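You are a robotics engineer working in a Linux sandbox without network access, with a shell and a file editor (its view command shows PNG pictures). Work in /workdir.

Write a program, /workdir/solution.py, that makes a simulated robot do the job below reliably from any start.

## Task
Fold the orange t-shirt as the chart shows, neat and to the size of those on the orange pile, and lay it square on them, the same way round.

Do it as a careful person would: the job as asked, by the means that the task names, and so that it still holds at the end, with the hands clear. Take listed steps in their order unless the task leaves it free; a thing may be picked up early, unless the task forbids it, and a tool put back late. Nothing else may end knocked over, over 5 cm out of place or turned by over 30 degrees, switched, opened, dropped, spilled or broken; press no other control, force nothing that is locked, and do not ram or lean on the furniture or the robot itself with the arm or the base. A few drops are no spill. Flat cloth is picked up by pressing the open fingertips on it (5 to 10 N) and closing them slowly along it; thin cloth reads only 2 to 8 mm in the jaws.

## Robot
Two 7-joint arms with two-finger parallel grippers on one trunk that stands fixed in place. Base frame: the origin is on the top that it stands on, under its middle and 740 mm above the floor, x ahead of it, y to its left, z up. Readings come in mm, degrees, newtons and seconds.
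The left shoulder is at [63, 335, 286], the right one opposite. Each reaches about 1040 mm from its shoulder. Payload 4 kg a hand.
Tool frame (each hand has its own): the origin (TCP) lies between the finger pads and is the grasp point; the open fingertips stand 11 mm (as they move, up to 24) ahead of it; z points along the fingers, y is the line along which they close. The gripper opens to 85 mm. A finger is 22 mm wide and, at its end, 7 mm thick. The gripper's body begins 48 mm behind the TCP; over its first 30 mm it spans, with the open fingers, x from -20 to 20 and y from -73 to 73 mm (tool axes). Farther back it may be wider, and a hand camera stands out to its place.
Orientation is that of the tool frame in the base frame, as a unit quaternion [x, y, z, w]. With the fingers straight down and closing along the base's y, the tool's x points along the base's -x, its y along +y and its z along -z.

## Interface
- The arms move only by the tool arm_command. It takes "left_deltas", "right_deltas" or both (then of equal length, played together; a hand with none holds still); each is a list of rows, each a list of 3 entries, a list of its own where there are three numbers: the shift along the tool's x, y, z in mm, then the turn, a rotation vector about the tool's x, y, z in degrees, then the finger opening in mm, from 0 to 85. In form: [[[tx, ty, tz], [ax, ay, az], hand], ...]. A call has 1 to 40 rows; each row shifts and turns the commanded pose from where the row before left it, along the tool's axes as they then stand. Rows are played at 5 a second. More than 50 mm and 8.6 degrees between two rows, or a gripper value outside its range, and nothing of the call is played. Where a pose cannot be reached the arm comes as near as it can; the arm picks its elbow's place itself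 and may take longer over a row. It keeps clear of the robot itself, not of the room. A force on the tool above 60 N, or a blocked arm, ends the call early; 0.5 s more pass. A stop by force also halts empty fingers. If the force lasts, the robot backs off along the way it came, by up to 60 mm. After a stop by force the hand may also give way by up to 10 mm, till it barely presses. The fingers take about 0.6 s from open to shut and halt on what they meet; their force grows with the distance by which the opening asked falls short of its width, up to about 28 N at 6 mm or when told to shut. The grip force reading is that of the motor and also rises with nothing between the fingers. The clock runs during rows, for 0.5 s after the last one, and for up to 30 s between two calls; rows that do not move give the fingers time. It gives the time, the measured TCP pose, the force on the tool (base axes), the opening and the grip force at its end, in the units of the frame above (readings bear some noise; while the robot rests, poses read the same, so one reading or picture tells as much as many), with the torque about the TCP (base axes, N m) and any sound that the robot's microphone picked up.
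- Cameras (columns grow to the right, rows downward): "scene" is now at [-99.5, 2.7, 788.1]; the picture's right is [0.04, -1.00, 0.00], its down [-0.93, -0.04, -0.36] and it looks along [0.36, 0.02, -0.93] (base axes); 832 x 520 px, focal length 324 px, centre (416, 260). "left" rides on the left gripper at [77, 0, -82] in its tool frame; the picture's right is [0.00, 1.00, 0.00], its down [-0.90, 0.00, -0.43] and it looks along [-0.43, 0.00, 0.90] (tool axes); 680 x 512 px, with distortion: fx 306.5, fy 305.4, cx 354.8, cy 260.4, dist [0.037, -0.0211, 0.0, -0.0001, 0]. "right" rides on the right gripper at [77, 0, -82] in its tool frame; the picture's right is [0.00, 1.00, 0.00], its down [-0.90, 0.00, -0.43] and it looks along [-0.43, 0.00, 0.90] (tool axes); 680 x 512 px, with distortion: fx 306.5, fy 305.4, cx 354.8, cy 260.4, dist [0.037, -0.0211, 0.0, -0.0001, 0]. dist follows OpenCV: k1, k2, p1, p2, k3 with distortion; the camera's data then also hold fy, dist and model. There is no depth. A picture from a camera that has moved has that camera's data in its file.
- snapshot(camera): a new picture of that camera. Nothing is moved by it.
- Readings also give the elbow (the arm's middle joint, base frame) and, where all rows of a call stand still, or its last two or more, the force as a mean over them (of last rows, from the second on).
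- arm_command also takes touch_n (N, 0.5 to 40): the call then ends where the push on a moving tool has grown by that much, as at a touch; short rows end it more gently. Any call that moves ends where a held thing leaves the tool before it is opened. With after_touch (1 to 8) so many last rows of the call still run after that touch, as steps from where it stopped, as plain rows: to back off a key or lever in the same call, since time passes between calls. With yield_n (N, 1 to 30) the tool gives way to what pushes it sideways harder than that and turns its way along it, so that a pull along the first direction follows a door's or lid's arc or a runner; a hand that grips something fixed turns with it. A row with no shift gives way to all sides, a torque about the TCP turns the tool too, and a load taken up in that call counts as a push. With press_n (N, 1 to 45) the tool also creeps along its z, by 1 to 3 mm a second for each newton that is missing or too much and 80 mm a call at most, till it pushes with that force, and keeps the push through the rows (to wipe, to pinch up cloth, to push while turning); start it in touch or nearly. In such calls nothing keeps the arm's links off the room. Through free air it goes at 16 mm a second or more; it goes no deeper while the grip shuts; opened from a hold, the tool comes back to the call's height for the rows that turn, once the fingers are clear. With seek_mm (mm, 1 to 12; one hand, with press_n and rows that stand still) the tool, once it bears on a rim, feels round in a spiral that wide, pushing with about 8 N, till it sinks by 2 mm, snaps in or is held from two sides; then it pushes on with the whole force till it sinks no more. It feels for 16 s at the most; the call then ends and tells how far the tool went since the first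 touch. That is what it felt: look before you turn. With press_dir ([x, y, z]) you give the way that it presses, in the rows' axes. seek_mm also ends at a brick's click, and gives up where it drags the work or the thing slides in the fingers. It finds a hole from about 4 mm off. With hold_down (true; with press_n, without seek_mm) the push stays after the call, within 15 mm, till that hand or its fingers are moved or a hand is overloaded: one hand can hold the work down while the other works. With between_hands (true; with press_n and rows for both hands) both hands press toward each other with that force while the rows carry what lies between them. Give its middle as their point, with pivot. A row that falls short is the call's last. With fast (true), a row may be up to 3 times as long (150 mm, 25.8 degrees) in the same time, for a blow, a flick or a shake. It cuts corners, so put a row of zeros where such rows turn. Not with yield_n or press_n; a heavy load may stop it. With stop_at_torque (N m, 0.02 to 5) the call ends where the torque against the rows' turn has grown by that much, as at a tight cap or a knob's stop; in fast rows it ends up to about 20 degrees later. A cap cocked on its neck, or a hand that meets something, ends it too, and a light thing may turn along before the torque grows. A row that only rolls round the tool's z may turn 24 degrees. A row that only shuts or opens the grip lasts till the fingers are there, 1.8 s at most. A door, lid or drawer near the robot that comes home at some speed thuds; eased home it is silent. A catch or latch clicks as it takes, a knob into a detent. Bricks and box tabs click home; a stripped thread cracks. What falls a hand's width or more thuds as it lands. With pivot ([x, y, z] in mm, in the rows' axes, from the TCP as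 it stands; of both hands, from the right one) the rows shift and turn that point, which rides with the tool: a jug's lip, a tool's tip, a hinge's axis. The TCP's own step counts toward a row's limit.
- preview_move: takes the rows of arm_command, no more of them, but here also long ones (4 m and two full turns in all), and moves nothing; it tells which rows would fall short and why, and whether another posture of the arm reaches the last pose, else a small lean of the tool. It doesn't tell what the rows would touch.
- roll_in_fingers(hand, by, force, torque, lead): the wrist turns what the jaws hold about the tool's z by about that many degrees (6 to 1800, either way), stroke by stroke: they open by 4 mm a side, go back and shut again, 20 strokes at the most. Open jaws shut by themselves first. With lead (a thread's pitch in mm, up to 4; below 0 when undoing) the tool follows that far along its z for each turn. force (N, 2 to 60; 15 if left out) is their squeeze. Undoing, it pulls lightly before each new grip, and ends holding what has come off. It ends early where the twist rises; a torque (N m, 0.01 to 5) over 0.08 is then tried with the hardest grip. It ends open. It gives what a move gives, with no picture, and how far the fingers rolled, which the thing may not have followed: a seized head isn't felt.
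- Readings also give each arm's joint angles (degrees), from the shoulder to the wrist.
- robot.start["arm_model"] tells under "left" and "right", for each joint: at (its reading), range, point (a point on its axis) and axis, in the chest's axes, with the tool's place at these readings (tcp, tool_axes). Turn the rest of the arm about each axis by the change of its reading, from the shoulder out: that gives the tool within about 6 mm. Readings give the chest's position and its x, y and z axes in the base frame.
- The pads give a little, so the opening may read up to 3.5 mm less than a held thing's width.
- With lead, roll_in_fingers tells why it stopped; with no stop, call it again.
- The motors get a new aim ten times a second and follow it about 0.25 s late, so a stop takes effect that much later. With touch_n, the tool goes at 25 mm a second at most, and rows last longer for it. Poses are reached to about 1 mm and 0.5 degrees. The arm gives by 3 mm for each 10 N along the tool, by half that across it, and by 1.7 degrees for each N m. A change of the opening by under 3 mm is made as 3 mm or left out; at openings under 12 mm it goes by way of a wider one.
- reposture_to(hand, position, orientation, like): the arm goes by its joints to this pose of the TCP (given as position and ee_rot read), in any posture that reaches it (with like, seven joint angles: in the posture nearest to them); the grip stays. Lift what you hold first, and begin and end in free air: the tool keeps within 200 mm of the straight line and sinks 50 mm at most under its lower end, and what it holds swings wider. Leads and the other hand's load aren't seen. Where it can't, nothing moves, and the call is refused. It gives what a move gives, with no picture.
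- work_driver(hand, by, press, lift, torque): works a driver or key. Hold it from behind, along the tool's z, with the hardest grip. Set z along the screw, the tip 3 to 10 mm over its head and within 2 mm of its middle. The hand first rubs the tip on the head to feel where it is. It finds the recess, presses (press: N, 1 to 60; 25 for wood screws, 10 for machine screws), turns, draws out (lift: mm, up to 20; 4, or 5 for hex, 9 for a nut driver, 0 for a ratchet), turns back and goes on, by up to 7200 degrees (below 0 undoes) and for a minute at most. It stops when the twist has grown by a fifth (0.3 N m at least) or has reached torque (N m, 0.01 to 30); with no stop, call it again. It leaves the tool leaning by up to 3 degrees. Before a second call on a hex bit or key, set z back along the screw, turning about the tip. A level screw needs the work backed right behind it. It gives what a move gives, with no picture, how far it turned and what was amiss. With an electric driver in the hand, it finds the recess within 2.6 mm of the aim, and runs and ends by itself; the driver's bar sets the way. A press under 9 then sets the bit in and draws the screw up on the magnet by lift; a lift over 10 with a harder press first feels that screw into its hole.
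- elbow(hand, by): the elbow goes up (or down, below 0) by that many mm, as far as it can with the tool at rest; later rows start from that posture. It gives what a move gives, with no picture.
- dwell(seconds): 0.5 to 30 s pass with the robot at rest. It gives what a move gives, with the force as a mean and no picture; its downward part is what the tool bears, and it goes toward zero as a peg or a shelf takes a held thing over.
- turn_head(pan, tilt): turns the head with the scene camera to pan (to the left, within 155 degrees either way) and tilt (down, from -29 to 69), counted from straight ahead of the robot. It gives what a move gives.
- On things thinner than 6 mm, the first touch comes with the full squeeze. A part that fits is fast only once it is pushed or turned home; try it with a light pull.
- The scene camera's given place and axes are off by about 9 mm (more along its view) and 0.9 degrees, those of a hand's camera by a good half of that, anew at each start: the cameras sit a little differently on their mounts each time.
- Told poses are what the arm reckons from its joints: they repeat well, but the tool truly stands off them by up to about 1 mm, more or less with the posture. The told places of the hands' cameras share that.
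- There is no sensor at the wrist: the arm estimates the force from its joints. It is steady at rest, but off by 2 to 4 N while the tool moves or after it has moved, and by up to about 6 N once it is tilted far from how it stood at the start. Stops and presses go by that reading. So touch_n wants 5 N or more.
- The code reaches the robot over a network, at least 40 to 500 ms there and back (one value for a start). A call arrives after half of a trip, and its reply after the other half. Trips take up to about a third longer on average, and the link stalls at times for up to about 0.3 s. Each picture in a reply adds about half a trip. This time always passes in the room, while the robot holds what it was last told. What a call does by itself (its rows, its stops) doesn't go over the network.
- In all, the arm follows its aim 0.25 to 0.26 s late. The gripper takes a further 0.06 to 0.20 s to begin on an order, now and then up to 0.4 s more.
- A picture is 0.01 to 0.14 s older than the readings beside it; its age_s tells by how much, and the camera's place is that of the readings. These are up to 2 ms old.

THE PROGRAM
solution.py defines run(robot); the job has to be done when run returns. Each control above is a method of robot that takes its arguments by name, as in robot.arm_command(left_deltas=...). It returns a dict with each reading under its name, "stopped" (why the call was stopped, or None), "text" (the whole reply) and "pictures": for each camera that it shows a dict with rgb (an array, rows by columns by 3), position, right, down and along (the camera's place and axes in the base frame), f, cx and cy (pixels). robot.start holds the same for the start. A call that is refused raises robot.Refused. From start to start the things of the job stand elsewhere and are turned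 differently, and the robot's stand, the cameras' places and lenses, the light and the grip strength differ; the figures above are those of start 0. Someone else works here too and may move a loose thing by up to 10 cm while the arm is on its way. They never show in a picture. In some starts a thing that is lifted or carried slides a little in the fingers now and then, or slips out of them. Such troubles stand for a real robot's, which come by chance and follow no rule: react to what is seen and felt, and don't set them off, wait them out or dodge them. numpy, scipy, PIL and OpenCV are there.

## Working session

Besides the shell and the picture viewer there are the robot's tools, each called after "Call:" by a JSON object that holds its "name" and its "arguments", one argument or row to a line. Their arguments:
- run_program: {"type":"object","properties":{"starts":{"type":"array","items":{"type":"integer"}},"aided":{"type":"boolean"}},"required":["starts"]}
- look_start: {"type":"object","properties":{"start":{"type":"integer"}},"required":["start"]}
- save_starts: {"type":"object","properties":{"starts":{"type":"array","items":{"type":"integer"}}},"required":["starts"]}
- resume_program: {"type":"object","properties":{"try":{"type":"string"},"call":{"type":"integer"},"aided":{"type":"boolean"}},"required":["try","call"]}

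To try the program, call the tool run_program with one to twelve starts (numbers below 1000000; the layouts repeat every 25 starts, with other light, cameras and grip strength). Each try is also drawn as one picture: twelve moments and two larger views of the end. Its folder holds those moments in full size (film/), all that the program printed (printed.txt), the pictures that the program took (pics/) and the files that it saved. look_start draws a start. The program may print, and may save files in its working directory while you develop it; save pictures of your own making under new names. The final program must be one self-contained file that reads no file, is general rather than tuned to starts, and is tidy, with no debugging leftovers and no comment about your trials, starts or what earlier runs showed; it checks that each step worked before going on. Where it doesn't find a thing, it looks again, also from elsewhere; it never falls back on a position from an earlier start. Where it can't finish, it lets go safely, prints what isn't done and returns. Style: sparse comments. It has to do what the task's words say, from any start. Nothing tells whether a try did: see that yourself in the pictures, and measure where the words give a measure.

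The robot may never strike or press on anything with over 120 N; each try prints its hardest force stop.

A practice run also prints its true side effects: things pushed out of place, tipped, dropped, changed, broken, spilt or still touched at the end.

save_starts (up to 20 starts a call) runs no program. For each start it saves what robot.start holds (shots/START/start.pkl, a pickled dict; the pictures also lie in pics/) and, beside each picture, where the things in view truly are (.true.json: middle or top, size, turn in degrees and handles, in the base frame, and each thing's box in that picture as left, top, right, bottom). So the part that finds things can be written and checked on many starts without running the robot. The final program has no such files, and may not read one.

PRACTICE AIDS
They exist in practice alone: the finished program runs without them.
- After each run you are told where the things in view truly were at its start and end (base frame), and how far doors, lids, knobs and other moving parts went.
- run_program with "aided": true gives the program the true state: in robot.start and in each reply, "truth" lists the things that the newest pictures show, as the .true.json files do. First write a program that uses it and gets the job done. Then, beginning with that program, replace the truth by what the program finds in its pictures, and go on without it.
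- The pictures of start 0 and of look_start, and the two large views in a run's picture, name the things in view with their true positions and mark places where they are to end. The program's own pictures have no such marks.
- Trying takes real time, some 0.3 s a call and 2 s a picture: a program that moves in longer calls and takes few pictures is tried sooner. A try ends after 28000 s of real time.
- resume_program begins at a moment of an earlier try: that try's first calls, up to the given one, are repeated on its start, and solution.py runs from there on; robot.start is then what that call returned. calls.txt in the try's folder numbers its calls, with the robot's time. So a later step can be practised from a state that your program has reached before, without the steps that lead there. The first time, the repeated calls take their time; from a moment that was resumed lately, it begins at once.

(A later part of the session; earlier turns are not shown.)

View /workdir/pics/t.png

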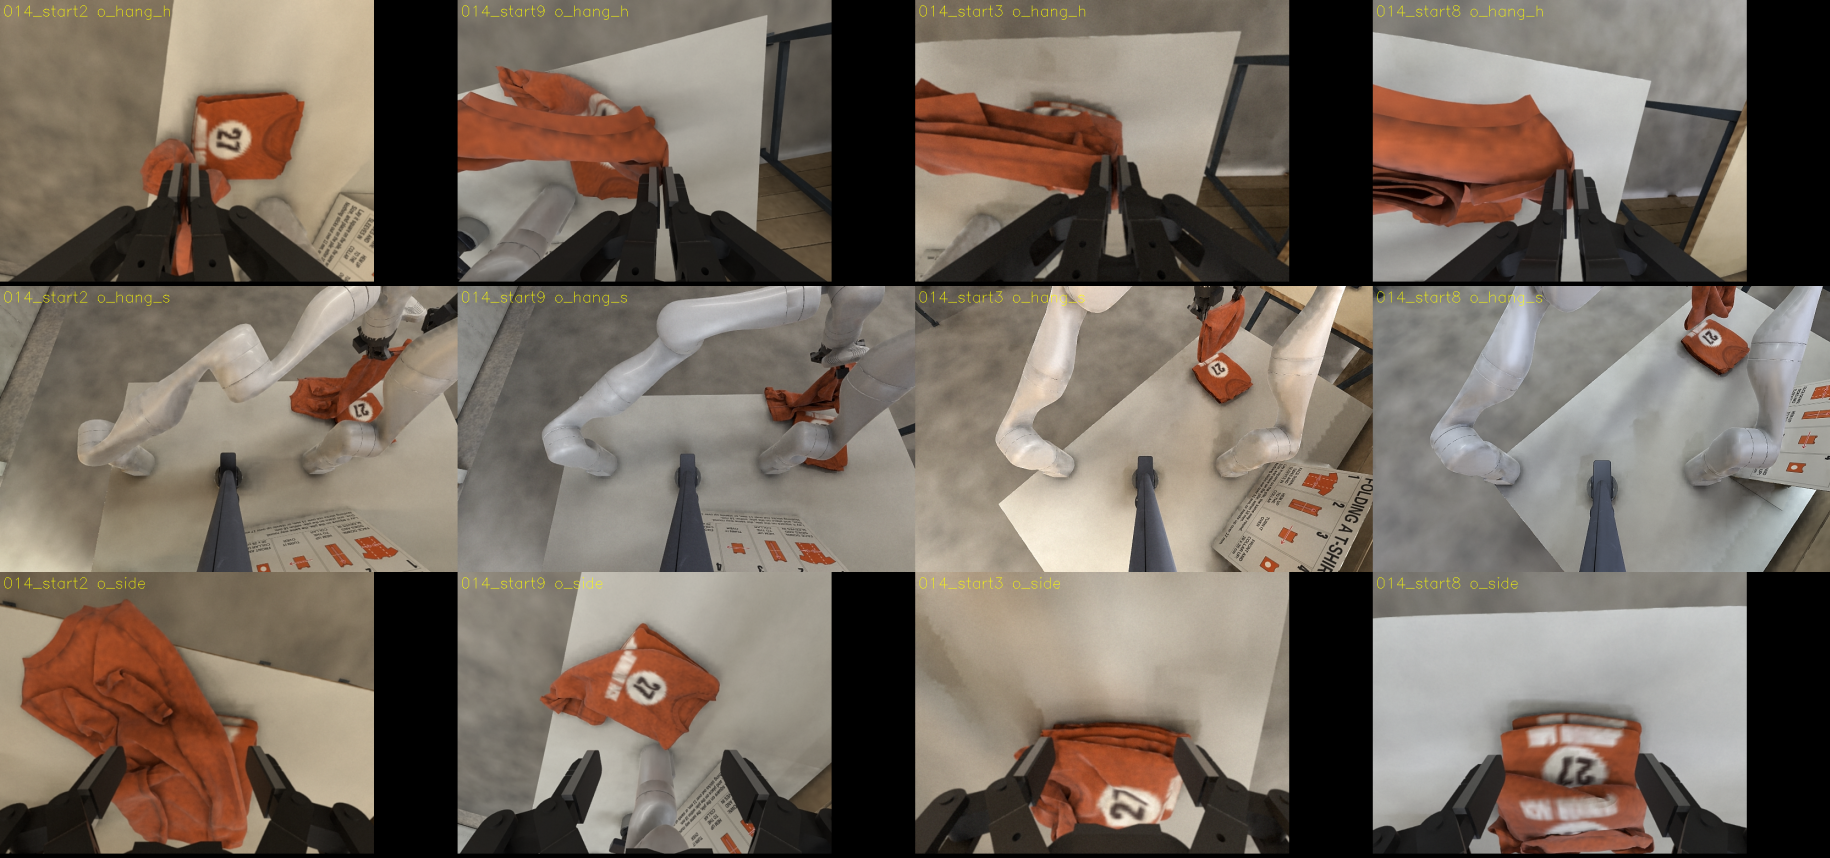

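```bash
cd /workdir; ls; ls dev runs; wc -l dev/*.py solution.py; cat dev/var.txt
```

```text
dev
pics
runs
shots
solution.py
start0
dev:
arms.py
build.py
devlog.py
dry.py
dry2.sh
fitcol.py
fk.py
foot.py
grid.py
job.py
layouts.json
loc.py
mock.py
mont.py
motion.py
old
orth.py
plan.py
probe.py
tplan.py
util.py
var.txt
vision.py

runs:
002_start1
004_start1
005_start0
006_start2
006_start8
007_start2
008_start13
008_start2
008_start21
008_start27
009_start0
009_start10
009_start12
009_start13
009_start2
009_start4
009_start7
009_start9
010_start10
010_start12
010_start13
010_start15
010_start18
010_start2
010_start21
010_start22
010_start27
010_start29
010_start4
010_start7
011_start2
012_start0
012_start10
012_start11
012_start12
012_start13
012_start14
012_start18
012_start2
012_start20
012_start4
012_start7
012_start9
013_start10
013_start12
013_start13
013_start2
013_start4
013_start7
014_start0
014_start1
014_start13
014_start16
014_start17
014_start2
014_start20
014_start3
014_start4
014_start7
014_start8
014_start9
   294 dev/arms.py
    13 dev/build.py
    53 dev/devlog.py
    46 dev/dry.py
    19 dev/fitcol.py
    23 dev/fk.py
    37 dev/foot.py
    18 dev/grid.py
   255 dev/job.py
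    14 dev/loc.py
    32 dev/mock.py
    11 dev/mont.py
   159 dev/motion.py
    14 dev/orth.py
   189 dev/plan.py
    33 dev/probe.py
    28 dev/tplan.py
    21 dev/util.py
   236 dev/vision.py
  1186 solution.py
  2681 total
BASE=dict(hem=-39,back=8,zend=22,bite=48.,dir=0,spot=(12,22),lean=22,sweep=40)
S=dict(dir=90,spot=(26,10),back=0,bite=44.); D=dict(dir=45,spot=(18,18),back=5,bite=50.)
PER={2:{},0:{},17:{},4:dict(bite=40.,spot=(9,18)),13:S,9:S,3:S,8:S,7:D,20:D,16:D,1:D}
```

```bash
cd /workdir; cat dev/job.py
```

```text
# ---------------------------------------------------------------- the job

class Job:
    def __init__(self, robot):
        self.robot, self.arms = robot, Arms(robot)
        self.errors = {camera: np.zeros(6) for camera in ("scene", *HANDS)}

    def look(self, camera):
        reply = self.robot.snapshot(camera=camera)
        self.last = reply  # DEV
        return View(reply["pictures"][camera], self.errors[camera])

    @staticmethod
    def parked():
        places = {h: vec(380, 1.45 * SHOULDER[h][1], 330) for h in HANDS}
        return {h: np.r_[p, heading(h, p) + 180, 0, 0] for h, p in places.items()}

    def park(self):
        self.arms.travel(self.parked(), hold=PARKED)
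        self.arms.raise_elbows()

    def overhead(self, point, turn):
        """A picture by the measuring hand, turned that far from its easiest pose."""
        yaw = heading(self.hand, point) + 180 + turn
        pose = np.r_[point - 45 * way(yaw), 320, yaw, 0, 0]
        self.arms.travel({**self.parked(), self.hand: pose}, {self.hand: 85.}, ROUGHLY)
        return self.look(self.hand)

    def find_shirt(self):
        for pan in (0, -35, 35):
            self.robot.turn_head(pan=pan, tilt=69)
            view = self.look("scene")
            hem = find_hem(view)
            edge = hem and front_edge(view, np.r_[POSTS, hull(hem.outline)])
            if edge:
                return view, hem, edge
        raise Failed("the loose shirt's hem and the table's edge were not found")

    def view_pile(self, scene, hem, edge):
        """Tries the other orange patches, of which the trunk may hide much; returns two opposite views."""
        patches = [p for p in scene.outlines(30., 1200.) if depth_in(hem.outline, p.mean(0)) < -20]
        patches.sort(key=lambda p: -area(p) / max(edge.local(p.mean(0))[0], 200))
        while patches:
            near = [norm(p.mean(0) - patches[0].mean(0)) < 230 for p in patches]
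            guess = vec(*cv2.minEnclosingCircle(np.vstack([p for p, k in zip(patches, near) if k]).astype(np.float32))[0])
            patches = [p for p, k in zip(patches, near) if not k]
            self.hand = min(HANDS, key=lambda h: norm(guess - SHOULDER[h][:2]))
            views = []
            for turn in (-90, 90, -60, 120):
                view = self.overhead(guess, turn)
                pile = find_pile(view, 35., guess)
                if pile:
                    views.append((view, view.pixels(raised(pile.mark, 35.))))
                    guess = pile.frame.origin
                if len(views) == 2:
                    return views
                if not views and turn > 0:
                    break
            self.park()
        raise Failed("the pile was not found")

    def view_hem(self, hem):
        middle = hem.corners.mean(0)
        square = angle(hem.corners[1] - hem.corners[0]) - 90 - heading(self.hand, middle)
        turn, views = np.clip(square % 180, 45, 135), []
        for turn in (turn, turn - 180, 100, -100):
            view = self.overhead(middle, turn)
            seen = find_hem(view)
            if seen and norm(seen.corners - hem.corners).max() < 70:
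                views.append((view, view.pixels(raised(seen.corners, 3.))))
            if len(views) == 2:
                return views
        raise Failed("the hem's corners were not seen from above")

    def survey(self):
        """Finds the things and corrects the cameras: opposite views have to agree with each other."""
        self.park()
        scene, hem, edge = self.find_shirt()
        piles, hems = self.view_pile(scene, hem, edge), self.view_hem(hem)

        def place(views, error, z):
            return np.array([View(view.picture, error).ground(pixels, z) for view, pixels in views])

        def misfit(x):
            gaps = [np.diff(place(views, x[:6], z), axis=0).ravel() for views, z in ((hems, 3.), (piles, x[6]))]
            return np.r_[np.concatenate(gaps) / 1.5, (x - vec(0, 0, 0, 0, 0, 0, 40)) / vec(4, 4, 5, .4, .4, .4, 20)]

        fit = least_squares(misfit, vec(0, 0, 0, 0, 0, 0, 40)).x
        self.errors[self.hand], self.top = fit[:6], fit[6]
        mark, exact = place(piles, fit[:6], self.top).mean(0), place(hems, fit[:6], 3.).mean(0)
        boxes = [find_pile(View(view.picture, fit[:6]), self.top - 8, mark) for view, _ in piles]
        a, b = (box.frame for box in boxes)
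        frame = Frame((a.origin + b.origin) / 2, angle(a.u + b.u))
        self.pile = Folded(frame, *np.mean([(box.length, box.width) for box in boxes], axis=0), mark)

        seen = [(scene, scene.pixels(raised(hem.corners, 3.)))]
        self.errors["scene"] = least_squares(
            lambda e: np.r_[(place(seen, e, 3.) - exact).ravel() / 1.5, e / vec(7, 7, 12, .7, .7, .7)], np.zeros(6)).x
        scene = View(scene.picture, self.errors["scene"])
        self.hem = find_hem(scene)
        on_table = np.r_[POSTS, hull(self.hem.outline), self.pile_corners(0.)[:, :2]]
        self.edge = front_edge(scene, on_table) or edge
        clutter = self.clutter(scene)
        self.table = Table(self.edge, on_table, self.pile, clutter, scene.place)
        log_survey(self, scene, piles, hems, exact, clutter)  # DEV
        self.plan = best_plan(self.table, self.arms, self.hem, self.pile, self.top)

    def pile_corners(self, z, margin=0.):
        half = vec(self.pile.length, self.pile.width) / 2 + margin
        return raised(self.pile.frame.world(half * vec((1, 1), (1, -1), (-1, -1), (-1, 1))), z)

    def clutter(self, scene):
        """Other coloured things, the chart's drawings among them, may stand anywhere along their rays."""
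        points = []
        for patch in scene.outlines(150., 150., View.coloured):
            pixel = scene.pixels(raised(patch.mean(0), 150.))
            foot, head = (raised(scene.ground(pixel, z), z) for z in (0., 280.))
            known = depth_in(self.hem.outline, foot[:2]) > -40 or norm(foot[:2] - self.pile.frame.origin) < 230
            if area(patch) < 8000 and not known and self.edge.local(foot)[0] > 0 and norm(patch.mean(0)) < 800:
                points.append(patch.mean(0))
                if capsule_gap(head[None], np.zeros(1), self.arms.obstacles + TRUNK).min() > 10:
                    self.arms.obstacles.append((foot, head, 60))
        return points

    def outline(self, near, tag):
        """The shirt's outline, bridged where the camera post hides it."""
        view = self.look("scene")
        log_truth(tag, self.last)  # DEV
        log_view(tag, view)  # DEV
        view.blank(np.r_[self.pile_corners(0., 14.), self.pile_corners(self.top, 14.)])
        loops = view.outlines(4., 12000.)
        if not loops:
            raise Failed("the shirt is not to be seen")
        loop = min(loops, key=lambda o: norm(o.mean(0) - near))
        return along(loop[(abs(loop[:, 1]) > 42) | (loop[:, 0] > 112)], 2.)

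    def take(self, move):
        poses = self.arms.choose(move.grips, move.track)
        log('take', {h: I(p) for h, p in poses.items()})  # DEV
        if not self.arms.hover(poses, move.bite):
            raise Failed("the hands could not get above the cloth")
        if not self.arms.pinch(poses, move.grips):
            raise Failed("the fingers missed the cloth")

    def carry(self, *track, **options):
        if not self.arms.carry(*track, **options):
            raise Failed("the cloth slipped or a hand fell short")

    def spread(self):
        move = spreading(self.hem, self.plan.first)
        self.take(move)
        self.carry(move.track, 36.)
        self.arms.let_go(width=36.)
        self.frame = self.plan.first

    def fold_side(self, side, crease, tag):
        self.park()
        loop = self.outline(self.frame.at(240), tag)
        found = find_spread(loop, self.frame, side)
        self.frame = frame = found or self.frame
        points = frame.local(loop)
        sleeve = points[(abs(points[:, 0] - 365) < 22) & (self.edge.local(loop)[:, 0] > 14)]
        points = vec((20, border(points, 1, side, 20, 120)(20)), sleeve[(side * sleeve[:, 1]).argmax()])
        log('side', side, found is not None, I(frame.origin), I(frame.degrees), I(points))  # DEV
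        move = side_fold(frame, points, side, crease)
        self.take(move)
        self.carry(move.track, 25., lean=22 * side * frame.v, hold=LAYING)
        self.arms.let_go(-40 * side * frame.v)

    def drag(self, side):
        self.park()
        points = self.frame.local(self.outline(self.frame.at(240), 'drag'))
        points = vec(*[(u, border(points, 1, side, u - 30, u + 30)(u)) for u in (50, 385)])
        log('drag', I(points))  # DEV
        move = dragging(self.frame, points, side, self.plan.second)
        self.take(move)
        self.carry(move.track, 22.)
        self.arms.let_go(width=36.)
        self.frame = self.plan.second

    def fold_hem(self):
        self.park()
        loop = self.outline(self.frame.at(240), 'strip')
        frame = centre_line(loop, self.frame, 20, 430)
        frame = Frame(frame.at(border(frame.local(loop), 0, -1, -70, 70)(0)), frame.degrees)
        points = frame.local(loop)
        log('strip', [I(border(points, 1, s, u - 30, u + 30)(u)) for s in (-1, 1) for u in (40, 160, 280, 410)])  # DEV
        v = vec(*[border(points, 1, side, 10, 90)(20) - 24 * side for side in (-1, 1)])
        move = hem_lift(frame, np.c_[[border(points, 0, -1, at - 20, at + 20)(at) for at in v], v], self.plan.pull)
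        expected = Frame(frame.at(LENGTH - self.plan.pull), frame.degrees)
        self.take(move._replace(track=move.track + hem_lay(expected, v, 0.)))
        self.carry(move.track, 22.)
        loop = self.outline(expected.at(-100), 'lift')
        seen = find_neck(loop, expected)
        neck = centre_line(loop, Frame((seen or expected).origin, frame.degrees), -170, -35)
        log('neck', seen is not None, I(expected.local(neck.origin)), I(expected.local((seen or expected).origin)), I(neck.degrees - frame.degrees))  # DEV
        neck = Frame(neck.at(-50) + 50 * frame.u, frame.degrees + np.clip(neck.degrees - frame.degrees, -8, 8) / 2)
        self.carry(hem_lay(neck, v - v.mean(), neck.degrees - frame.degrees), 25., lean=-22 * neck.u, hold=LAYING)
        self.arms.let_go(40 * neck.u)
        self.frame = Frame(neck.at(-120), neck.degrees)

    def stack(self):
        view = self.overhead(self.frame.origin, 0.)
        self.arms.raise_elbows()
        log_truth('pack', self.last)  # DEV
        view.blank(np.r_[self.pile_corners(0., 14.), self.pile_corners(self.top, 14.)])
        loop = min(view.outlines(12., 25000.), key=lambda o: norm(o.mean(0) - self.frame.origin))
        box = fit_box(loop, self.frame.degrees)
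        points = box.frame.local(loop)
        v = vec(*[border(points, 1, side, 20, 90)(85) for side in (-1, 1)])
        points = np.c_[[border(points, 0, 1, at - 12, at + 12)(at) for at in v - vec(-22, 22)], v]
        log('pack', I(box.frame.origin), I(box.frame.degrees), I([box.length, box.width]), I(points))  # DEV
        log_view('pack', view, box.frame, 12., box.frame.world(points))  # DEV
        move, onward = transfer(box.frame, points, self.pile.frame, self.top), way(self.pile.frame.degrees + VAR['dir'] * vec(1, -1))
        self.take(move)
        self.carry(move.track[:-4], 30.)
        log_hang(self)  # DEV
        self.carry(move.track[-4:], 22., lean=-VAR['lean'] * onward, hold=LAYING)
        self.arms.let_go(VAR['sweep'] * onward)

    def inspect(self):
        view = self.overhead(self.pile.frame.origin, 0.)
        log_truth('end', self.last)  # DEV
        log_view('end', view, self.pile.frame, self.top + 18, self.pile_corners(0.))  # DEV
        top = find_pile(view, self.top + 18, self.pile.frame.origin)
        log('end', top and (I(self.pile.frame.local(top.frame.origin)), I([top.length, top.width]), I(self.pile.frame.local(top.mark) - self.pile.frame.local(self.pile.mark))))  # DEV
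        log_side(self)  # DEV
        self.park()

    def work(self):
        self.survey()
        side, first, second, _ = self.plan
        moved = norm(first.origin - second.origin) > 1
        self.spread()
        self.fold_side(side, self.pile.width / 2 + 7 * moved, 'flat')
        if moved:
            self.drag(side)
        self.fold_side(-side, self.pile.width / 2, 'half')
        self.fold_hem()
        self.stack()
        self.inspect()


def run(robot):
    VAR.update(PER.get(round(robot.start['pictures']['scene']['f'], 2), {})); log('VAR', VAR)  # DEV
    job = Job(robot)
    try:
        job.work()
    except (Failed, robot.Refused) as trouble:
        print("Not done:", trouble)
        log('FAILED', trouble)  # DEV
        job.arms.let_go(width=40.)
        job.park()
```

```bash
cd /workdir; cat dev/plan.py; cat dev/arms.py
```

```text
# ---------------------------------------------------------------- the moves

POSTS, POST_RADII = vec((60, 330), (60, -330), (0, 0)), vec(52, 52, 42)
# Two grips, the fingers' opening for them, and the track that the hands follow from there.
Move = namedtuple("Move", "grips bite track")


def edge_grips(frame, points, inward, bite, z):
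    """One finger comes down beyond the cloth's edge and one on it."""
    closing = frame.degrees + inward
    return [Grip(raised(p + .2 * bite * way(closing), z), closing, 10.) for p in frame.world(points)]


def spots(grips):
    return np.array([grip.point[:2] for grip in grips])


def swing(start, goal, v, z):
    """Keys that take cloth, hanging from the points v of a frame, round the trunk to another frame."""
    turn, keys = wrap(goal.degrees - start.degrees), []
    for share in np.linspace(0, 1, 5):
        x, y = start.origin + share * (goal.origin - start.origin)
        room = (abs(v).max() + 145) ** 2 - (y - POSTS[:, 1]) ** 2
        if share < 1:
            x = max([x, *(POSTS[room > 0, 0] + np.sqrt(room[room > 0]))])
        keys.append(Key(raised(Frame((x, y), start.degrees + share * turn).at(0., v), z), share * turn))
    return keys


def spreading(hem, place):
    """Lifts the shirt by its hem till it hangs free, and lays it down from the collar on."""
    start = Frame(hem.corners.mean(0), angle(hem.corners[1] - hem.corners[0]) - 90)
    grips = [Grip(raised(p, 3.), start.degrees + 90, 12.) for p in hem.corners + 24 * hem.inward]
    v = vec(-168, 168)
    track = [Key(raised(spots(grips), 200.), 0.), *swing(start, Frame(place.at(465), place.degrees), v, 490.)]
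    track += [Key(raised(place.at(u, v), z), track[-1].turn) for u, z in ((440, 430), (345, 325), (175, 160), (17, 14))]
    return Move(grips, 40., track)


def side_fold(frame, points, side, crease):
    """Takes a point of the side near the hem and one of the sleeve over a crease that far from the middle."""
    grips = edge_grips(frame, points, -90 * side, 36., 3.)
    across = frame.at(points[:, 0], side * (2 * crease + vec(18, 42)) - points[:, 1]) - spots(grips)
    arc = ((.125, .275, 0), (.5, .425, 0), (.85, .25, 13), (1, 0, 20))
    return Move(grips, 36., [Key(raised(spots(grips) + k * across, rise * norm(across) + z), 0.) for k, rise, z in arc])


def dragging(frame, points, side, goal):
    grips = edge_grips(frame, points, -90 * side, 44., 6.)
    ends = goal.world(frame.local(spots(grips))) + 6 * side * goal.v
    return Move(grips, 44., [Key(raised(spots(grips), 14.), 0.),
                             Key(raised(ends, 14.), wrap(goal.degrees - frame.degrees))])


def hem_lift(frame, points, pull):
    """Raises the hem, and draws the shirt back by pull."""
    path = ((5, 30), (min(100 - pull, 50), 110), (140 - pull, 195))
    return Move(edge_grips(frame, points, 0, 36., 6.), 36.,
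                [Key(raised(frame.at(u, points[:, 1]), z), 0.) for u, z in path])


def hem_lay(neck, v, turn):
    return [Key(raised(neck.at(u, v), z), turn) for u, z in ((-225, 200), (-120, 150), (-63, 80), (VAR['hem'], 33))]


def transfer(frame, corners, pile, top):
    """Lifts the folded shirt by its collar end and lays it on the pile with the other face up."""
    inward = 180 + VAR['dir'] * vec(-1, 1)
    points = corners - vec(*VAR['spot']) * vec((1, -1), (1, 1))
    grips = [Grip(raised(p, 8.), frame.degrees + d, 10.) for p, d in zip(frame.world(points), inward)]
    u, v = points.T
    track = [Key(raised(frame.at(u - back, v), z), 0.) for back, z in ((30, 90), (105, 190))]
    track += swing(Frame(frame.at(u.mean() - 150), frame.degrees),
                   Frame(pile.at(u.mean() - 223), pile.degrees + 180), v, top + 245)
    track += [Key(raised(pile.at(u - back, -v), top + z), track[-1].turn)
              for back, z in ((218, 190), (123, 125), (43, 60), (VAR['back'], VAR['zend']))]
    return Move(grips, VAR['bite'], track)


# ---------------------------------------------------------------- where to fold

# The side that is folded first, the shirt's frames for that fold and for the rest, and the hem's pull.
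Plan = namedtuple("Plan", "side first second pull")


class Table:
    """Maps of the distance from the front edge, the trunk, what the trunk hides, and all that is taken."""
    STEP, REACH = 5., 1300.

    def __init__(self, edge, on_table, pile, clutter, eye):
        self.grid = lattice(*[np.arange(-self.REACH, self.REACH + 1, self.STEP)] * 2)
        local, known = edge.local(self.grid), edge.local(on_table)
        self.inside = local[..., 0]
        self.trunk = (norm(self.grid[..., None, :] - POSTS) - POST_RADII).min(-1)
        shadows = []
        for post in POSTS[:2]:
            u, v = np.moveaxis(Frame(post, angle(post - eye[:2])).local(self.grid), -1, 0)
            shadows.append(np.hypot(u.clip(None, 0), v) - (52 + .23 * u).clip(52, 110))
        self.seen = np.min([*shadows, np.hypot((self.grid[..., 0] - 70).clip(0), self.grid[..., 1]) - 38], axis=0)
        self.free = np.min([
            self.trunk, *shadows, known[:, 0].max() + 90 - local[..., 0],
            known[:, 1].max() + 55 - local[..., 1], local[..., 1] - known[:, 1].min() + 55,
            (abs(pile.frame.local(self.grid)) - vec(pile.length, pile.width) / 2).max(-1) - 24,
            *(norm(self.grid - point) - 130 for point in clutter)], axis=0)

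    def read(self, field, points):
        i = np.rint((points + self.REACH) / self.STEP).astype(int).clip(0, len(field) - 1)
        return field[i[..., 0], i[..., 1]]

    def plans(self, crease):
        """Promising plans with their costs, best first."""
        centres = self.grid[::2, ::2][((self.free > 85) & (self.inside > 90) & (self.trunk < 450))[::2, ::2]]
        frames = [Frame(-LENGTH / 2 * way(degrees), degrees) for degrees in np.arange(0, 360, 4)]

        def lack(field, wanted, points):
            return np.array([((wanted - self.read(field, centres[:, None] + f.world(points))).clip(0) ** 2).sum(-1)
                             for f in frames])

        def cramped(points):
            hidden = lack(self.seen, 15, np.r_[points, vec((LENGTH, 55), (LENGTH - 15, 0), (LENGTH, -55))])
            return .3 * lack(self.trunk, 65, points) + .003 * lack(self.trunk, 170, points) + .3 * hidden

        def overlap(outline):
            depth = depth_in(outline, lattice(*[np.arange(-400, 601, 10)] * 2))
            posts = np.array([f.local(POSTS - centres[:, None]) for f in frames])
            depth = ndimage.map_coordinates(depth, np.moveaxis(posts / 10 + 40, -1, 0), order=1, cval=-99)
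            return 3 * ((POST_RADII + depth).clip(0) ** 2).sum(-1) + .5 * lack(self.free, 2, along(outline, 55.))

        flat, found = overlap(OUTLINE), []
        for side in (1, -1):
            near, far = (vec((20, HALF_WIDTH), SLEEVE) * vec(1, s) for s in (side, -side))
            fold = vec((50, crease), (385, crease), (0, 80)) * vec(1, side)
            first = flat + lack(self.inside, 20, near) + lack(self.inside, 110, vec((0, 0), (LENGTH, 0)))
            first += .02 * lack(self.inside, HALF_WIDTH, vec((0, 0), (LENGTH, 0))) + cramped(near)
            second = overlap(np.c_[OUTLINE[:, 0], side * np.minimum(side * OUTLINE[:, 1], crease)])
            second += lack(self.inside, 12, np.r_[fold, far + vec((-10, 0), (-15, 37 * side))])
            second += .1 * lack(self.inside, 14, far) + cramped(np.r_[far, fold])
            held = np.array([centres[:, None] + f.world(fold[:2]) for f in frames])
            for i in np.argsort(second.min(1))[:50]:
                j = (second[i] + .2 * first[i].clip(0, 500)).argmin()
                far = (norm(held - held[i, j]) ** 2).sum(-1)
                total = first + .003 * far + 80 * (far > 0) + .03 * norm(np.diff(held - held[i, j], axis=-2))[..., 0] ** 2
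                k, m = np.unravel_index(total.argmin(), total.shape)
                pair = [Frame(frames[a].origin + centres[b], frames[a].degrees) for a, b in ((k, m), (i, j))]
                found.append((second[i, j] + total[k, m], side, *pair))
        return sorted(found, key=lambda plan: plan[0])


def rehearsal(plan, hem, pile, top):
    """All the moves of a plan as they are expected, the hardest first."""
    side, first, second, pull = plan
    crease = pile.width / 2
    points = vec((20, HALF_WIDTH), SLEEVE)
    neck = Frame(second.at(LENGTH - pull), second.degrees)
    v = vec(-1, 1) * (crease - 22)
    lift = hem_lift(second, np.c_[0 * v, v], pull)
    yield transfer(Frame(neck.at(-122), neck.degrees), vec((104, -crease), (104, crease)), pile.frame, top)
    yield spreading(hem, first)
    yield lift._replace(track=lift.track + hem_lay(neck, v, 0.))
    yield side_fold(first, points * vec(1, side), side, crease)
    yield side_fold(second, points * vec(1, -side), -side, crease)
    if norm(first.at(0) - second.at(0)) > 1:
        yield dragging(first, vec((50, side * crease), (385, side * crease)), side, second)


def best_plan(table, arms, hem, pile, top):
    best, tried = (np.inf, None), []
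    for cost, side, first, second in table.plans(pile.width / 2):
        if cost > best[0] or len(tried) == 12:
            break
        if any(side == s and abs(wrap(second.degrees - degrees)) < 7 for s, degrees in tried):
            continue
        tried.append((side, second.degrees))
        for pull in (120.,):
            plan, total = Plan(side, first, second, pull), cost
            parts = []  # DEV
            for move in rehearsal(plan, hem, pile, top):
                total += .3 * arms.holds(move.grips, move.track[::-2], 1)[0][0]
                parts.append(total)  # DEV
                if total > best[0]:
                    break
            else:
                best = (total, plan)
            log('plan', side, I(first.at(240)), I(first.degrees), I(second.at(240)), I(second.degrees), pull, I(cost), I(np.diff([cost] + parts)), 'BEST' if best[1] is plan else '')  # DEV
    if best[1] is None:
        raise Failed("there is no room to fold the shirt")
    return best[1]


def relax(wish, weight, obstacles, spare, guess):
    """Bends a two-hand path (knots by 12) as little as it takes to be reachable and clear."""
    n = len(wish)
    diff = np.diff(np.eye(n), axis=0)
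    smooth = np.kron(diff.T @ diff, np.diag(np.tile([.12, .12, .12, .3, .35, .35], 2) ** 2))
    spring = smooth + np.diag(weight.ravel() ** 2)
    probes = np.r_[np.zeros((1, 12)), .05 * np.eye(12)]

    def cost(x):
        d = (x - wish).ravel()
        return d @ spring @ d + (strain(x[1:], obstacles, spare) ** 2).sum()

    x, best = guess, cost(guess)
    for _ in range(25):
        if best < 1e-3:
            break
        r = strain(x[:, None] + probes, obstacles, spare)
        r[0] = 0
        jac = (r[:, 1:] - r[:, :1]) / .05
        hess = spring.copy()
        for i in range(n):
            hess[12 * i:12 * i + 12, 12 * i:12 * i + 12] += jac[i] @ jac[i].T
        grad = spring @ (x - wish).ravel() + (jac @ r[:, 0, :, None]).ravel()
        step = -np.linalg.solve(hess, grad).reshape(n, 12)
        step *= min(1, 40 / max(abs(step).max(), 1e-9))
        trials = ((cost(x + k * step), x + k * step) for k in (1, .4, .15, .05))
        lower, trial = next((t for t in trials if t[0] < best), (None, None))
        if trial is None:
            break
        x, gain, best = trial, best - lower, lower
        if gain < .003 * best:
            break
    return x, best


def choose_leans(path, weight, obstacles, spare):
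    """Gives each hand in turn the smoothest run of leans that is reachable and clear."""
    jump = .25 * ((LEANS[:, None] - LEANS) ** 2).sum(-1)
    path = path.copy()
    strains = [(arm_strain(h, path[:, 6 * i:6 * i + 6], obstacles)[1] ** 2).sum() for i, h in enumerate(HANDS)]
    for i in np.argsort(strains)[::-1]:
        own, other = slice(6 * i, 6 * i + 6), slice(6 - 6 * i, 12 - 6 * i)
        poses = path[:, None, own].repeat(len(LEANS), 1)
        poses[..., 4:] = LEANS
        balls, over = arm_strain(HANDS[i], poses, obstacles, spare)
        clash = pair_strain(balls, arm_shape(HANDS[1 - i], path[:, None, other])[0], spare)
        pull = (LEANS - path[:, None, own][..., 4:]) * weight[:, None, own][..., 4:]
        cost = (over ** 2).sum(-1) + .3 * (clash ** 2).sum(-1) + (pull ** 2).sum(-1)
        for k in range(1, len(path)):
            cost[k] += (cost[k - 1] + jump).min(1)
        pick = cost[-1].argmin()
        for k in range(len(path) - 1, 0, -1):
            if weight[k, own][4] < 5:
                path[k, own] = poses[k, pick]
            pick = (cost[k - 1] + jump[pick]).argmin()
    return path


# ---------------------------------------------------------------- motion

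# How firmly each number of a pose is kept.
FIXED = vec(30, 30, 30, 30, 30, 30)
ON_TRACK = vec(5, 5, 5, .3, .1, .1)
LAYING = vec(5, 5, 5, .5, .3, .3)
ROUGHLY = vec(.4, .4, 3, .1, .2, .2)
PARKED = vec(.3, .3, .3, .02, .1, .1)
LOOSE = vec(.06, .06, .08, .03, .05, .05)

# A pinch: where, the direction in which the fingers close, and by how much that may be off.
Grip = namedtuple("Grip", "point closing slack")
# A moment of a carry: a point for each grip, and how far the cloth has turned since the pinch.
Key = namedtuple("Key", "points turn")


class Arms:
    def __init__(self, robot):
        self.robot, self.obstacles = robot, []
        self.pose, self.opening, self.holding = {}, {}, {}
        self.read(robot.start)
        for h in HANDS:
            width = robot.start[h + "_gripper_width"]
            self.opening[h] = min(width, 85.) if width > 12 else 0.

    def read(self, reply):
        self.reply = reply
        for h in HANDS:
            rot = Rotation.from_quat(reply[h + "_ee_rot"])
            z = rot.apply([0, 0, 1])
            lean = unit(z[:2]) * np.degrees(np.arccos(np.clip(-z[2], -1, 1)))
            x = (Rotation.from_rotvec(np.radians([-lean[1], lean[0], 0])) * rot).apply([-1, 0, 0])
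            tip = reply[h + "_position"] + TCP_TO_TIP * z
            roll = reply[h + "_joint angles"][6] * (-1 if h == "left" else 1)
            near = heading(h, tip - WRIST_TO_TIP * z) + 180 + roll
            self.pose[h] = np.r_[tip, near + wrap(angle(x) - near), lean]

    def deltas(self, hand, path, widths):
        poses = np.vstack([self.pose[hand], path])
        axes = tool_axes(poses)
        back = np.swapaxes(axes[:-1], 1, 2)
        shifts = (back @ np.diff(poses[:, :3] - TCP_TO_TIP * axes[..., 2], axis=0)[..., None])[..., 0]
        turns = Rotation.from_matrix(back @ axes[1:]).as_rotvec(degrees=True)
        shifts *= np.minimum(1, 49.9 / norm(shifts).clip(1))[:, None]
        turns *= np.minimum(1, 8.55 / norm(turns).clip(1))[:, None]
        return [[s.tolist(), t.tolist(), float(w)] for s, t, w in zip(shifts, turns, widths)]

    def send(self, paths, openings=None, **options):
        """Plays up to 40 poses for each hand in paths; tells whether the hands got there."""
        widths = {h: (openings or {}).get(h, [self.opening[h]] * len(path)) for h, path in paths.items()}
        rows = {h + "_deltas": self.deltas(h, path, widths[h]) for h, path in paths.items()}
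        self.read(self.robot.arm_command(**rows, **options))
        self.opening.update({h: widths[h][-1] for h in paths})
        log_move(self, paths)  # DEV
        return not self.reply["stopped"] and all(
            norm(self.pose[h][:3] - path[-1, :3]) < 12 and norm(self.pose[h][3:] - path[-1, 3:]) < 8
            for h, path in paths.items())

    @staticmethod
    def size(change, mm, degrees):
        d = change.reshape(change.shape[:-1] + (2, 6))
        return np.maximum((norm(d[..., :3]) + .4 * norm(d[..., 4:])) / mm, norm(d[..., 3:]) / degrees).max(-1)

    def both(self):
        return np.r_[self.pose["left"], self.pose["right"]]

    def route(self, ways, spare=0., poses=None):
        """ways: for each moving hand, a list of (pose, weight). Returns knots, their legs and the cost."""
        poses = poses or self.pose
        wish, weight, legs = [np.r_[poses["left"], poses["right"]]], [np.r_[FIXED, FIXED]], [0]
        last = weight[0]
        for i in range(max(map(len, ways.values()))):
            aims = [ways[h][i] if h in ways else (poses[h], FIXED) for h in HANDS]
            goal, hold = (np.concatenate(part) for part in zip(*aims))
            start = wish[-1]
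            n = int(np.ceil(max(self.size(goal - start, 60, 25), .01)))
            for k in range(1, n + 1):
                wish.append(start + (goal - start) * k / n)
                weight.append(hold if k == n else np.minimum(hold, last))
                legs.append(i)
            last = hold
        task = np.array(wish), np.array(weight), self.obstacles, spare
        path, cost = relax(*task, task[0])
        if cost > 300:
            path, cost = min((path, cost), relax(*task, choose_leans(*task)), key=lambda found: found[1])
        return path, legs, cost

    def follow(self, ways, step=46., opening=None):
        """Where the arms fall short, the rest is planned anew with more room."""
        for spare in (0., 8., 16.):
            path, legs, _ = self.route(ways, spare)
            clock = np.r_[0, np.cumsum(self.size(np.diff(path, axis=0), step, 7.8) + 1e-6)]
            ticks = np.linspace(0, clock[-1], int(np.ceil(clock[-1])) + 1)[1:]
            rows = np.stack([np.interp(ticks, clock, column) for column in path.T], -1)
            log_plan(rows, self.obstacles)  # DEV
            for part in np.array_split(rows, -(-len(rows) // 40)):
                paths = {h: part[:, 6 * i:6 * i + 6] for i, h in enumerate(HANDS) if h in ways}
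                if not self.send(paths, {h: [w] * len(part) for h, w in (opening or {}).items()}):
                    break
            else:
                return True
            if self.lost():
                break
            knot = self.size(path - self.both(), 1, 1).argmin()
            ways = {h: w[legs[min(knot + 1, len(legs) - 1)]:] for h, w in ways.items()}
        return False

    def travel(self, goals, opening=None, hold=FIXED):
        """Empty hands go up, across and down to their goals; one after the other, if they would meet."""
        ways = {}
        for h, goal in goals.items():
            rise, over = self.pose[h].copy(), goal.copy()
            high = max(100., min(rise[2], goal[2]))
            rise[2], over[2] = max(high, rise[2]), max(high, goal[2])
            middle = (rise + over) / 2
            middle[2] += min(60., .2 * norm(goal[:2] - rise[:2]))
            ways[h] = [(rise, ROUGHLY), (middle, LOOSE), (over, np.minimum(hold, ROUGHLY)), (goal, hold)]
        choices = []
        for first in (None, *goals):
            choice = {h: [w[k] for k in ((0, 1, 2, 2, 2, 3) if h == first else (0, 0, 0, 1, 2, 3))]
                      for h, w in ways.items()} if first else ways
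            choices.append((strain(self.route(choice)[0], self.obstacles).max(), choice))
            if choices[-1][0] < 9:
                break
        return self.follow(min(choices, key=lambda c: c[0])[1], opening=opening)

    def raise_elbows(self):
        """Undoes the elbows' sideways drift; the hands have to be in free air."""
        for h, sign in zip(HANDS, (-1, 1)):
            joints = self.reply[h + "_joint angles"]
            if abs(joints[2]) > 12 or joints[1] < 0:
                ahead = heading(h, self.pose[h])
                like = [sign * ahead, 20, 0, 100, 0, 60, sign * (self.pose[h][3] - ahead - 180)]
                try:
                    self.read(self.robot.reposture_to(
                        hand=h, position=self.reply[h + "_position"], orientation=self.reply[h + "_ee_rot"],
                        like=[float(q) for q in like]))
                except self.robot.Refused:
                    self.read(self.robot.elbow(hand=h, by=300))

    def stances(self, hand, grip, yaw, keys):
        """The hand's best poses with their costs, at the pinch and at each key (point, turn)."""
        off, lean = lattice(np.linspace(-grip.slack, grip.slack, 3), np.arange(-44, 45, 4)).reshape(-1, 2).T
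        # Leaning, the fingertips touch with a corner.
        corner = 11 * np.cos(np.radians(lean)) * np.clip(lean / 10, -1, 1)
        ahead = way(yaw + off)
        poses = np.c_[grip.point[:2] + ahead * corner[:, None], grip.point[2] + 11 * abs(np.sin(np.radians(lean))),
                      yaw + off, ahead * lean[:, None]]
        sets = [(poses, (lean / 4) ** 2 + (off / 6) ** 2 + ((yaw - self.pose[hand][3]) / 60) ** 2)]
        for point, turn in keys:
            easy = heading(hand, point) + 180
            twisted = np.clip(yaw + turn, easy - 145, easy + 145)
            poses = np.c_[np.tile(np.r_[point, twisted], (len(LEANS), 1)), LEANS]
            sets.append((poses, (norm(LEANS) / 12) ** 2 + ((twisted - yaw - turn) / 4) ** 2))
        found = []
        for poses, cost in sets:
            balls, over = arm_strain(hand, poses, self.obstacles)
            cost = cost + (over ** 2).sum(-1)
            keep = np.argsort(cost)[:36]
            found.append((poses[keep], balls[keep], cost[keep]))
        return found

    def holds(self, grips, track, count):
        """The best ways for the two hands to take two grips, judged at each key by itself: (cost, poses)."""
        options = {}
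        for h, (i, grip) in product(HANDS, enumerate(grips)):
            ahead = heading(h, grip.point) + 180
            yaws = ahead + wrap(grip.closing + 90 - ahead) + 180 * np.arange(-2, 3)
            options[h, i] = [self.stances(h, grip, yaw, [(key.points[i], key.turn) for key in track])
                             for yaw in yaws if abs(yaw - ahead) < 200]
        pairs = [(sum(s[2][0] for s in a + b), hands, a, b) for hands in (HANDS, HANDS[::-1])
                 for a, b in product(options[hands[0], 0], options[hands[1], 1])]
        found = []
        for least, hands, a, b in sorted(pairs, key=lambda pair: pair[0]):
            if len(found) >= count and least > found[count - 1][0]:
                break
            costs = [p[2][:, None] + q[2] + (pair_strain(p[1][:, None], q[1], 12.) ** 2).sum(-1) for p, q in zip(a, b)]
            i, j = np.unravel_index(costs[0].argmin(), costs[0].shape)
            found.append((sum(c.min() for c in costs), dict(zip(hands, (a[0][0][i], b[0][0][j])))))
            found.sort(key=lambda hold: hold[0])
        return found[:count]

    def choose(self, grips, track):
        """The hands' poses for two grips, in the grips' order, from which they can best follow the track."""
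        best = (np.inf, None)
        for cost, poses in self.holds(grips, track, 4):
            if cost < best[0]:
                ways = self.along(self.grasp(poses, grips), track, np.zeros(2), ON_TRACK)
                best = min(best, (cost + self.route(ways, 0., poses)[2], poses), key=lambda hold: hold[0])
                log('   hold', I(cost), I(best[0]), {h: I(p) for h, p in poses.items()})  # DEV
        return best[1]

    @staticmethod
    def grasp(poses, grips):
        return {h: (pose, pose[:2] - grip.point[:2]) for (h, pose), grip in zip(poses.items(), grips)}

    @staticmethod
    def along(holding, track, lean, hold, poses=None):
        """The ways of holding hands through the track's keys; they end with about that lean."""
        ways = {}
        for i, (h, (pinch, offset)) in enumerate(holding.items()):
            leans = np.linspace((poses[h] if poses else pinch)[4:], np.broadcast_to(lean, (2, 2))[i], len(track) + 1)[1:]
            ways[h] = [(np.r_[Frame(key.points[i], key.turn).at(*offset), key.points[i, 2], pinch[3] + key.turn, tilt],
                        hold) for key, tilt in zip(track, leans)]
        return ways

    def hover(self, poses, bite):
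        return self.travel({h: p + vec(0, 0, 50, 0, 0, 0) for h, p in poses.items()}, {h: bite for h in poses})

    def pinch(self, poses, grips):
        """Presses the open fingertips on the cloth and closes them slowly; tells whether all hold it."""
        self.follow({h: [(p + vec(0, 0, 3, 0, 0, 0), FIXED)] for h, p in poses.items()}, 25.)
        closing = vec(1, 1, .62, .3, 0, 0)
        self.send({h: np.tile(self.pose[h], (len(closing), 1)) for h in poses},
                  {h: self.opening[h] * closing for h in poses}, press_n=7.)
        self.holding = self.grasp({h: self.pose[h] for h in poses}, grips)
        return not self.lost()

    def lost(self):
        return any(self.reply[h + "_gripper_width"] < .9 for h in self.holding)

    def carry(self, track, step, lean=np.zeros(2), hold=ON_TRACK):
        return self.follow(self.along(self.holding, track, lean, hold, self.pose), step) and not self.lost()

    def let_go(self, sweep=np.zeros(2), width=26.):
        """Opens the fingers; sweeping on, the hinder one wipes the pinched end flat."""
        hands, self.holding = list(self.holding), {}
        if not hands:
            return
        moves = dict(zip(hands, np.c_[np.broadcast_to(sweep, (len(hands), 2)), np.zeros((len(hands), 4))]))
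        self.send({h: np.tile(self.pose[h] + unit(moves[h]) * width * .4, (2, 1)) for h in hands},
                  {h: [width] * 2 for h in hands})
        if np.any(sweep):
            self.follow({h: [(self.pose[h] + moves[h], ROUGHLY)] for h in hands}, 14.)
```

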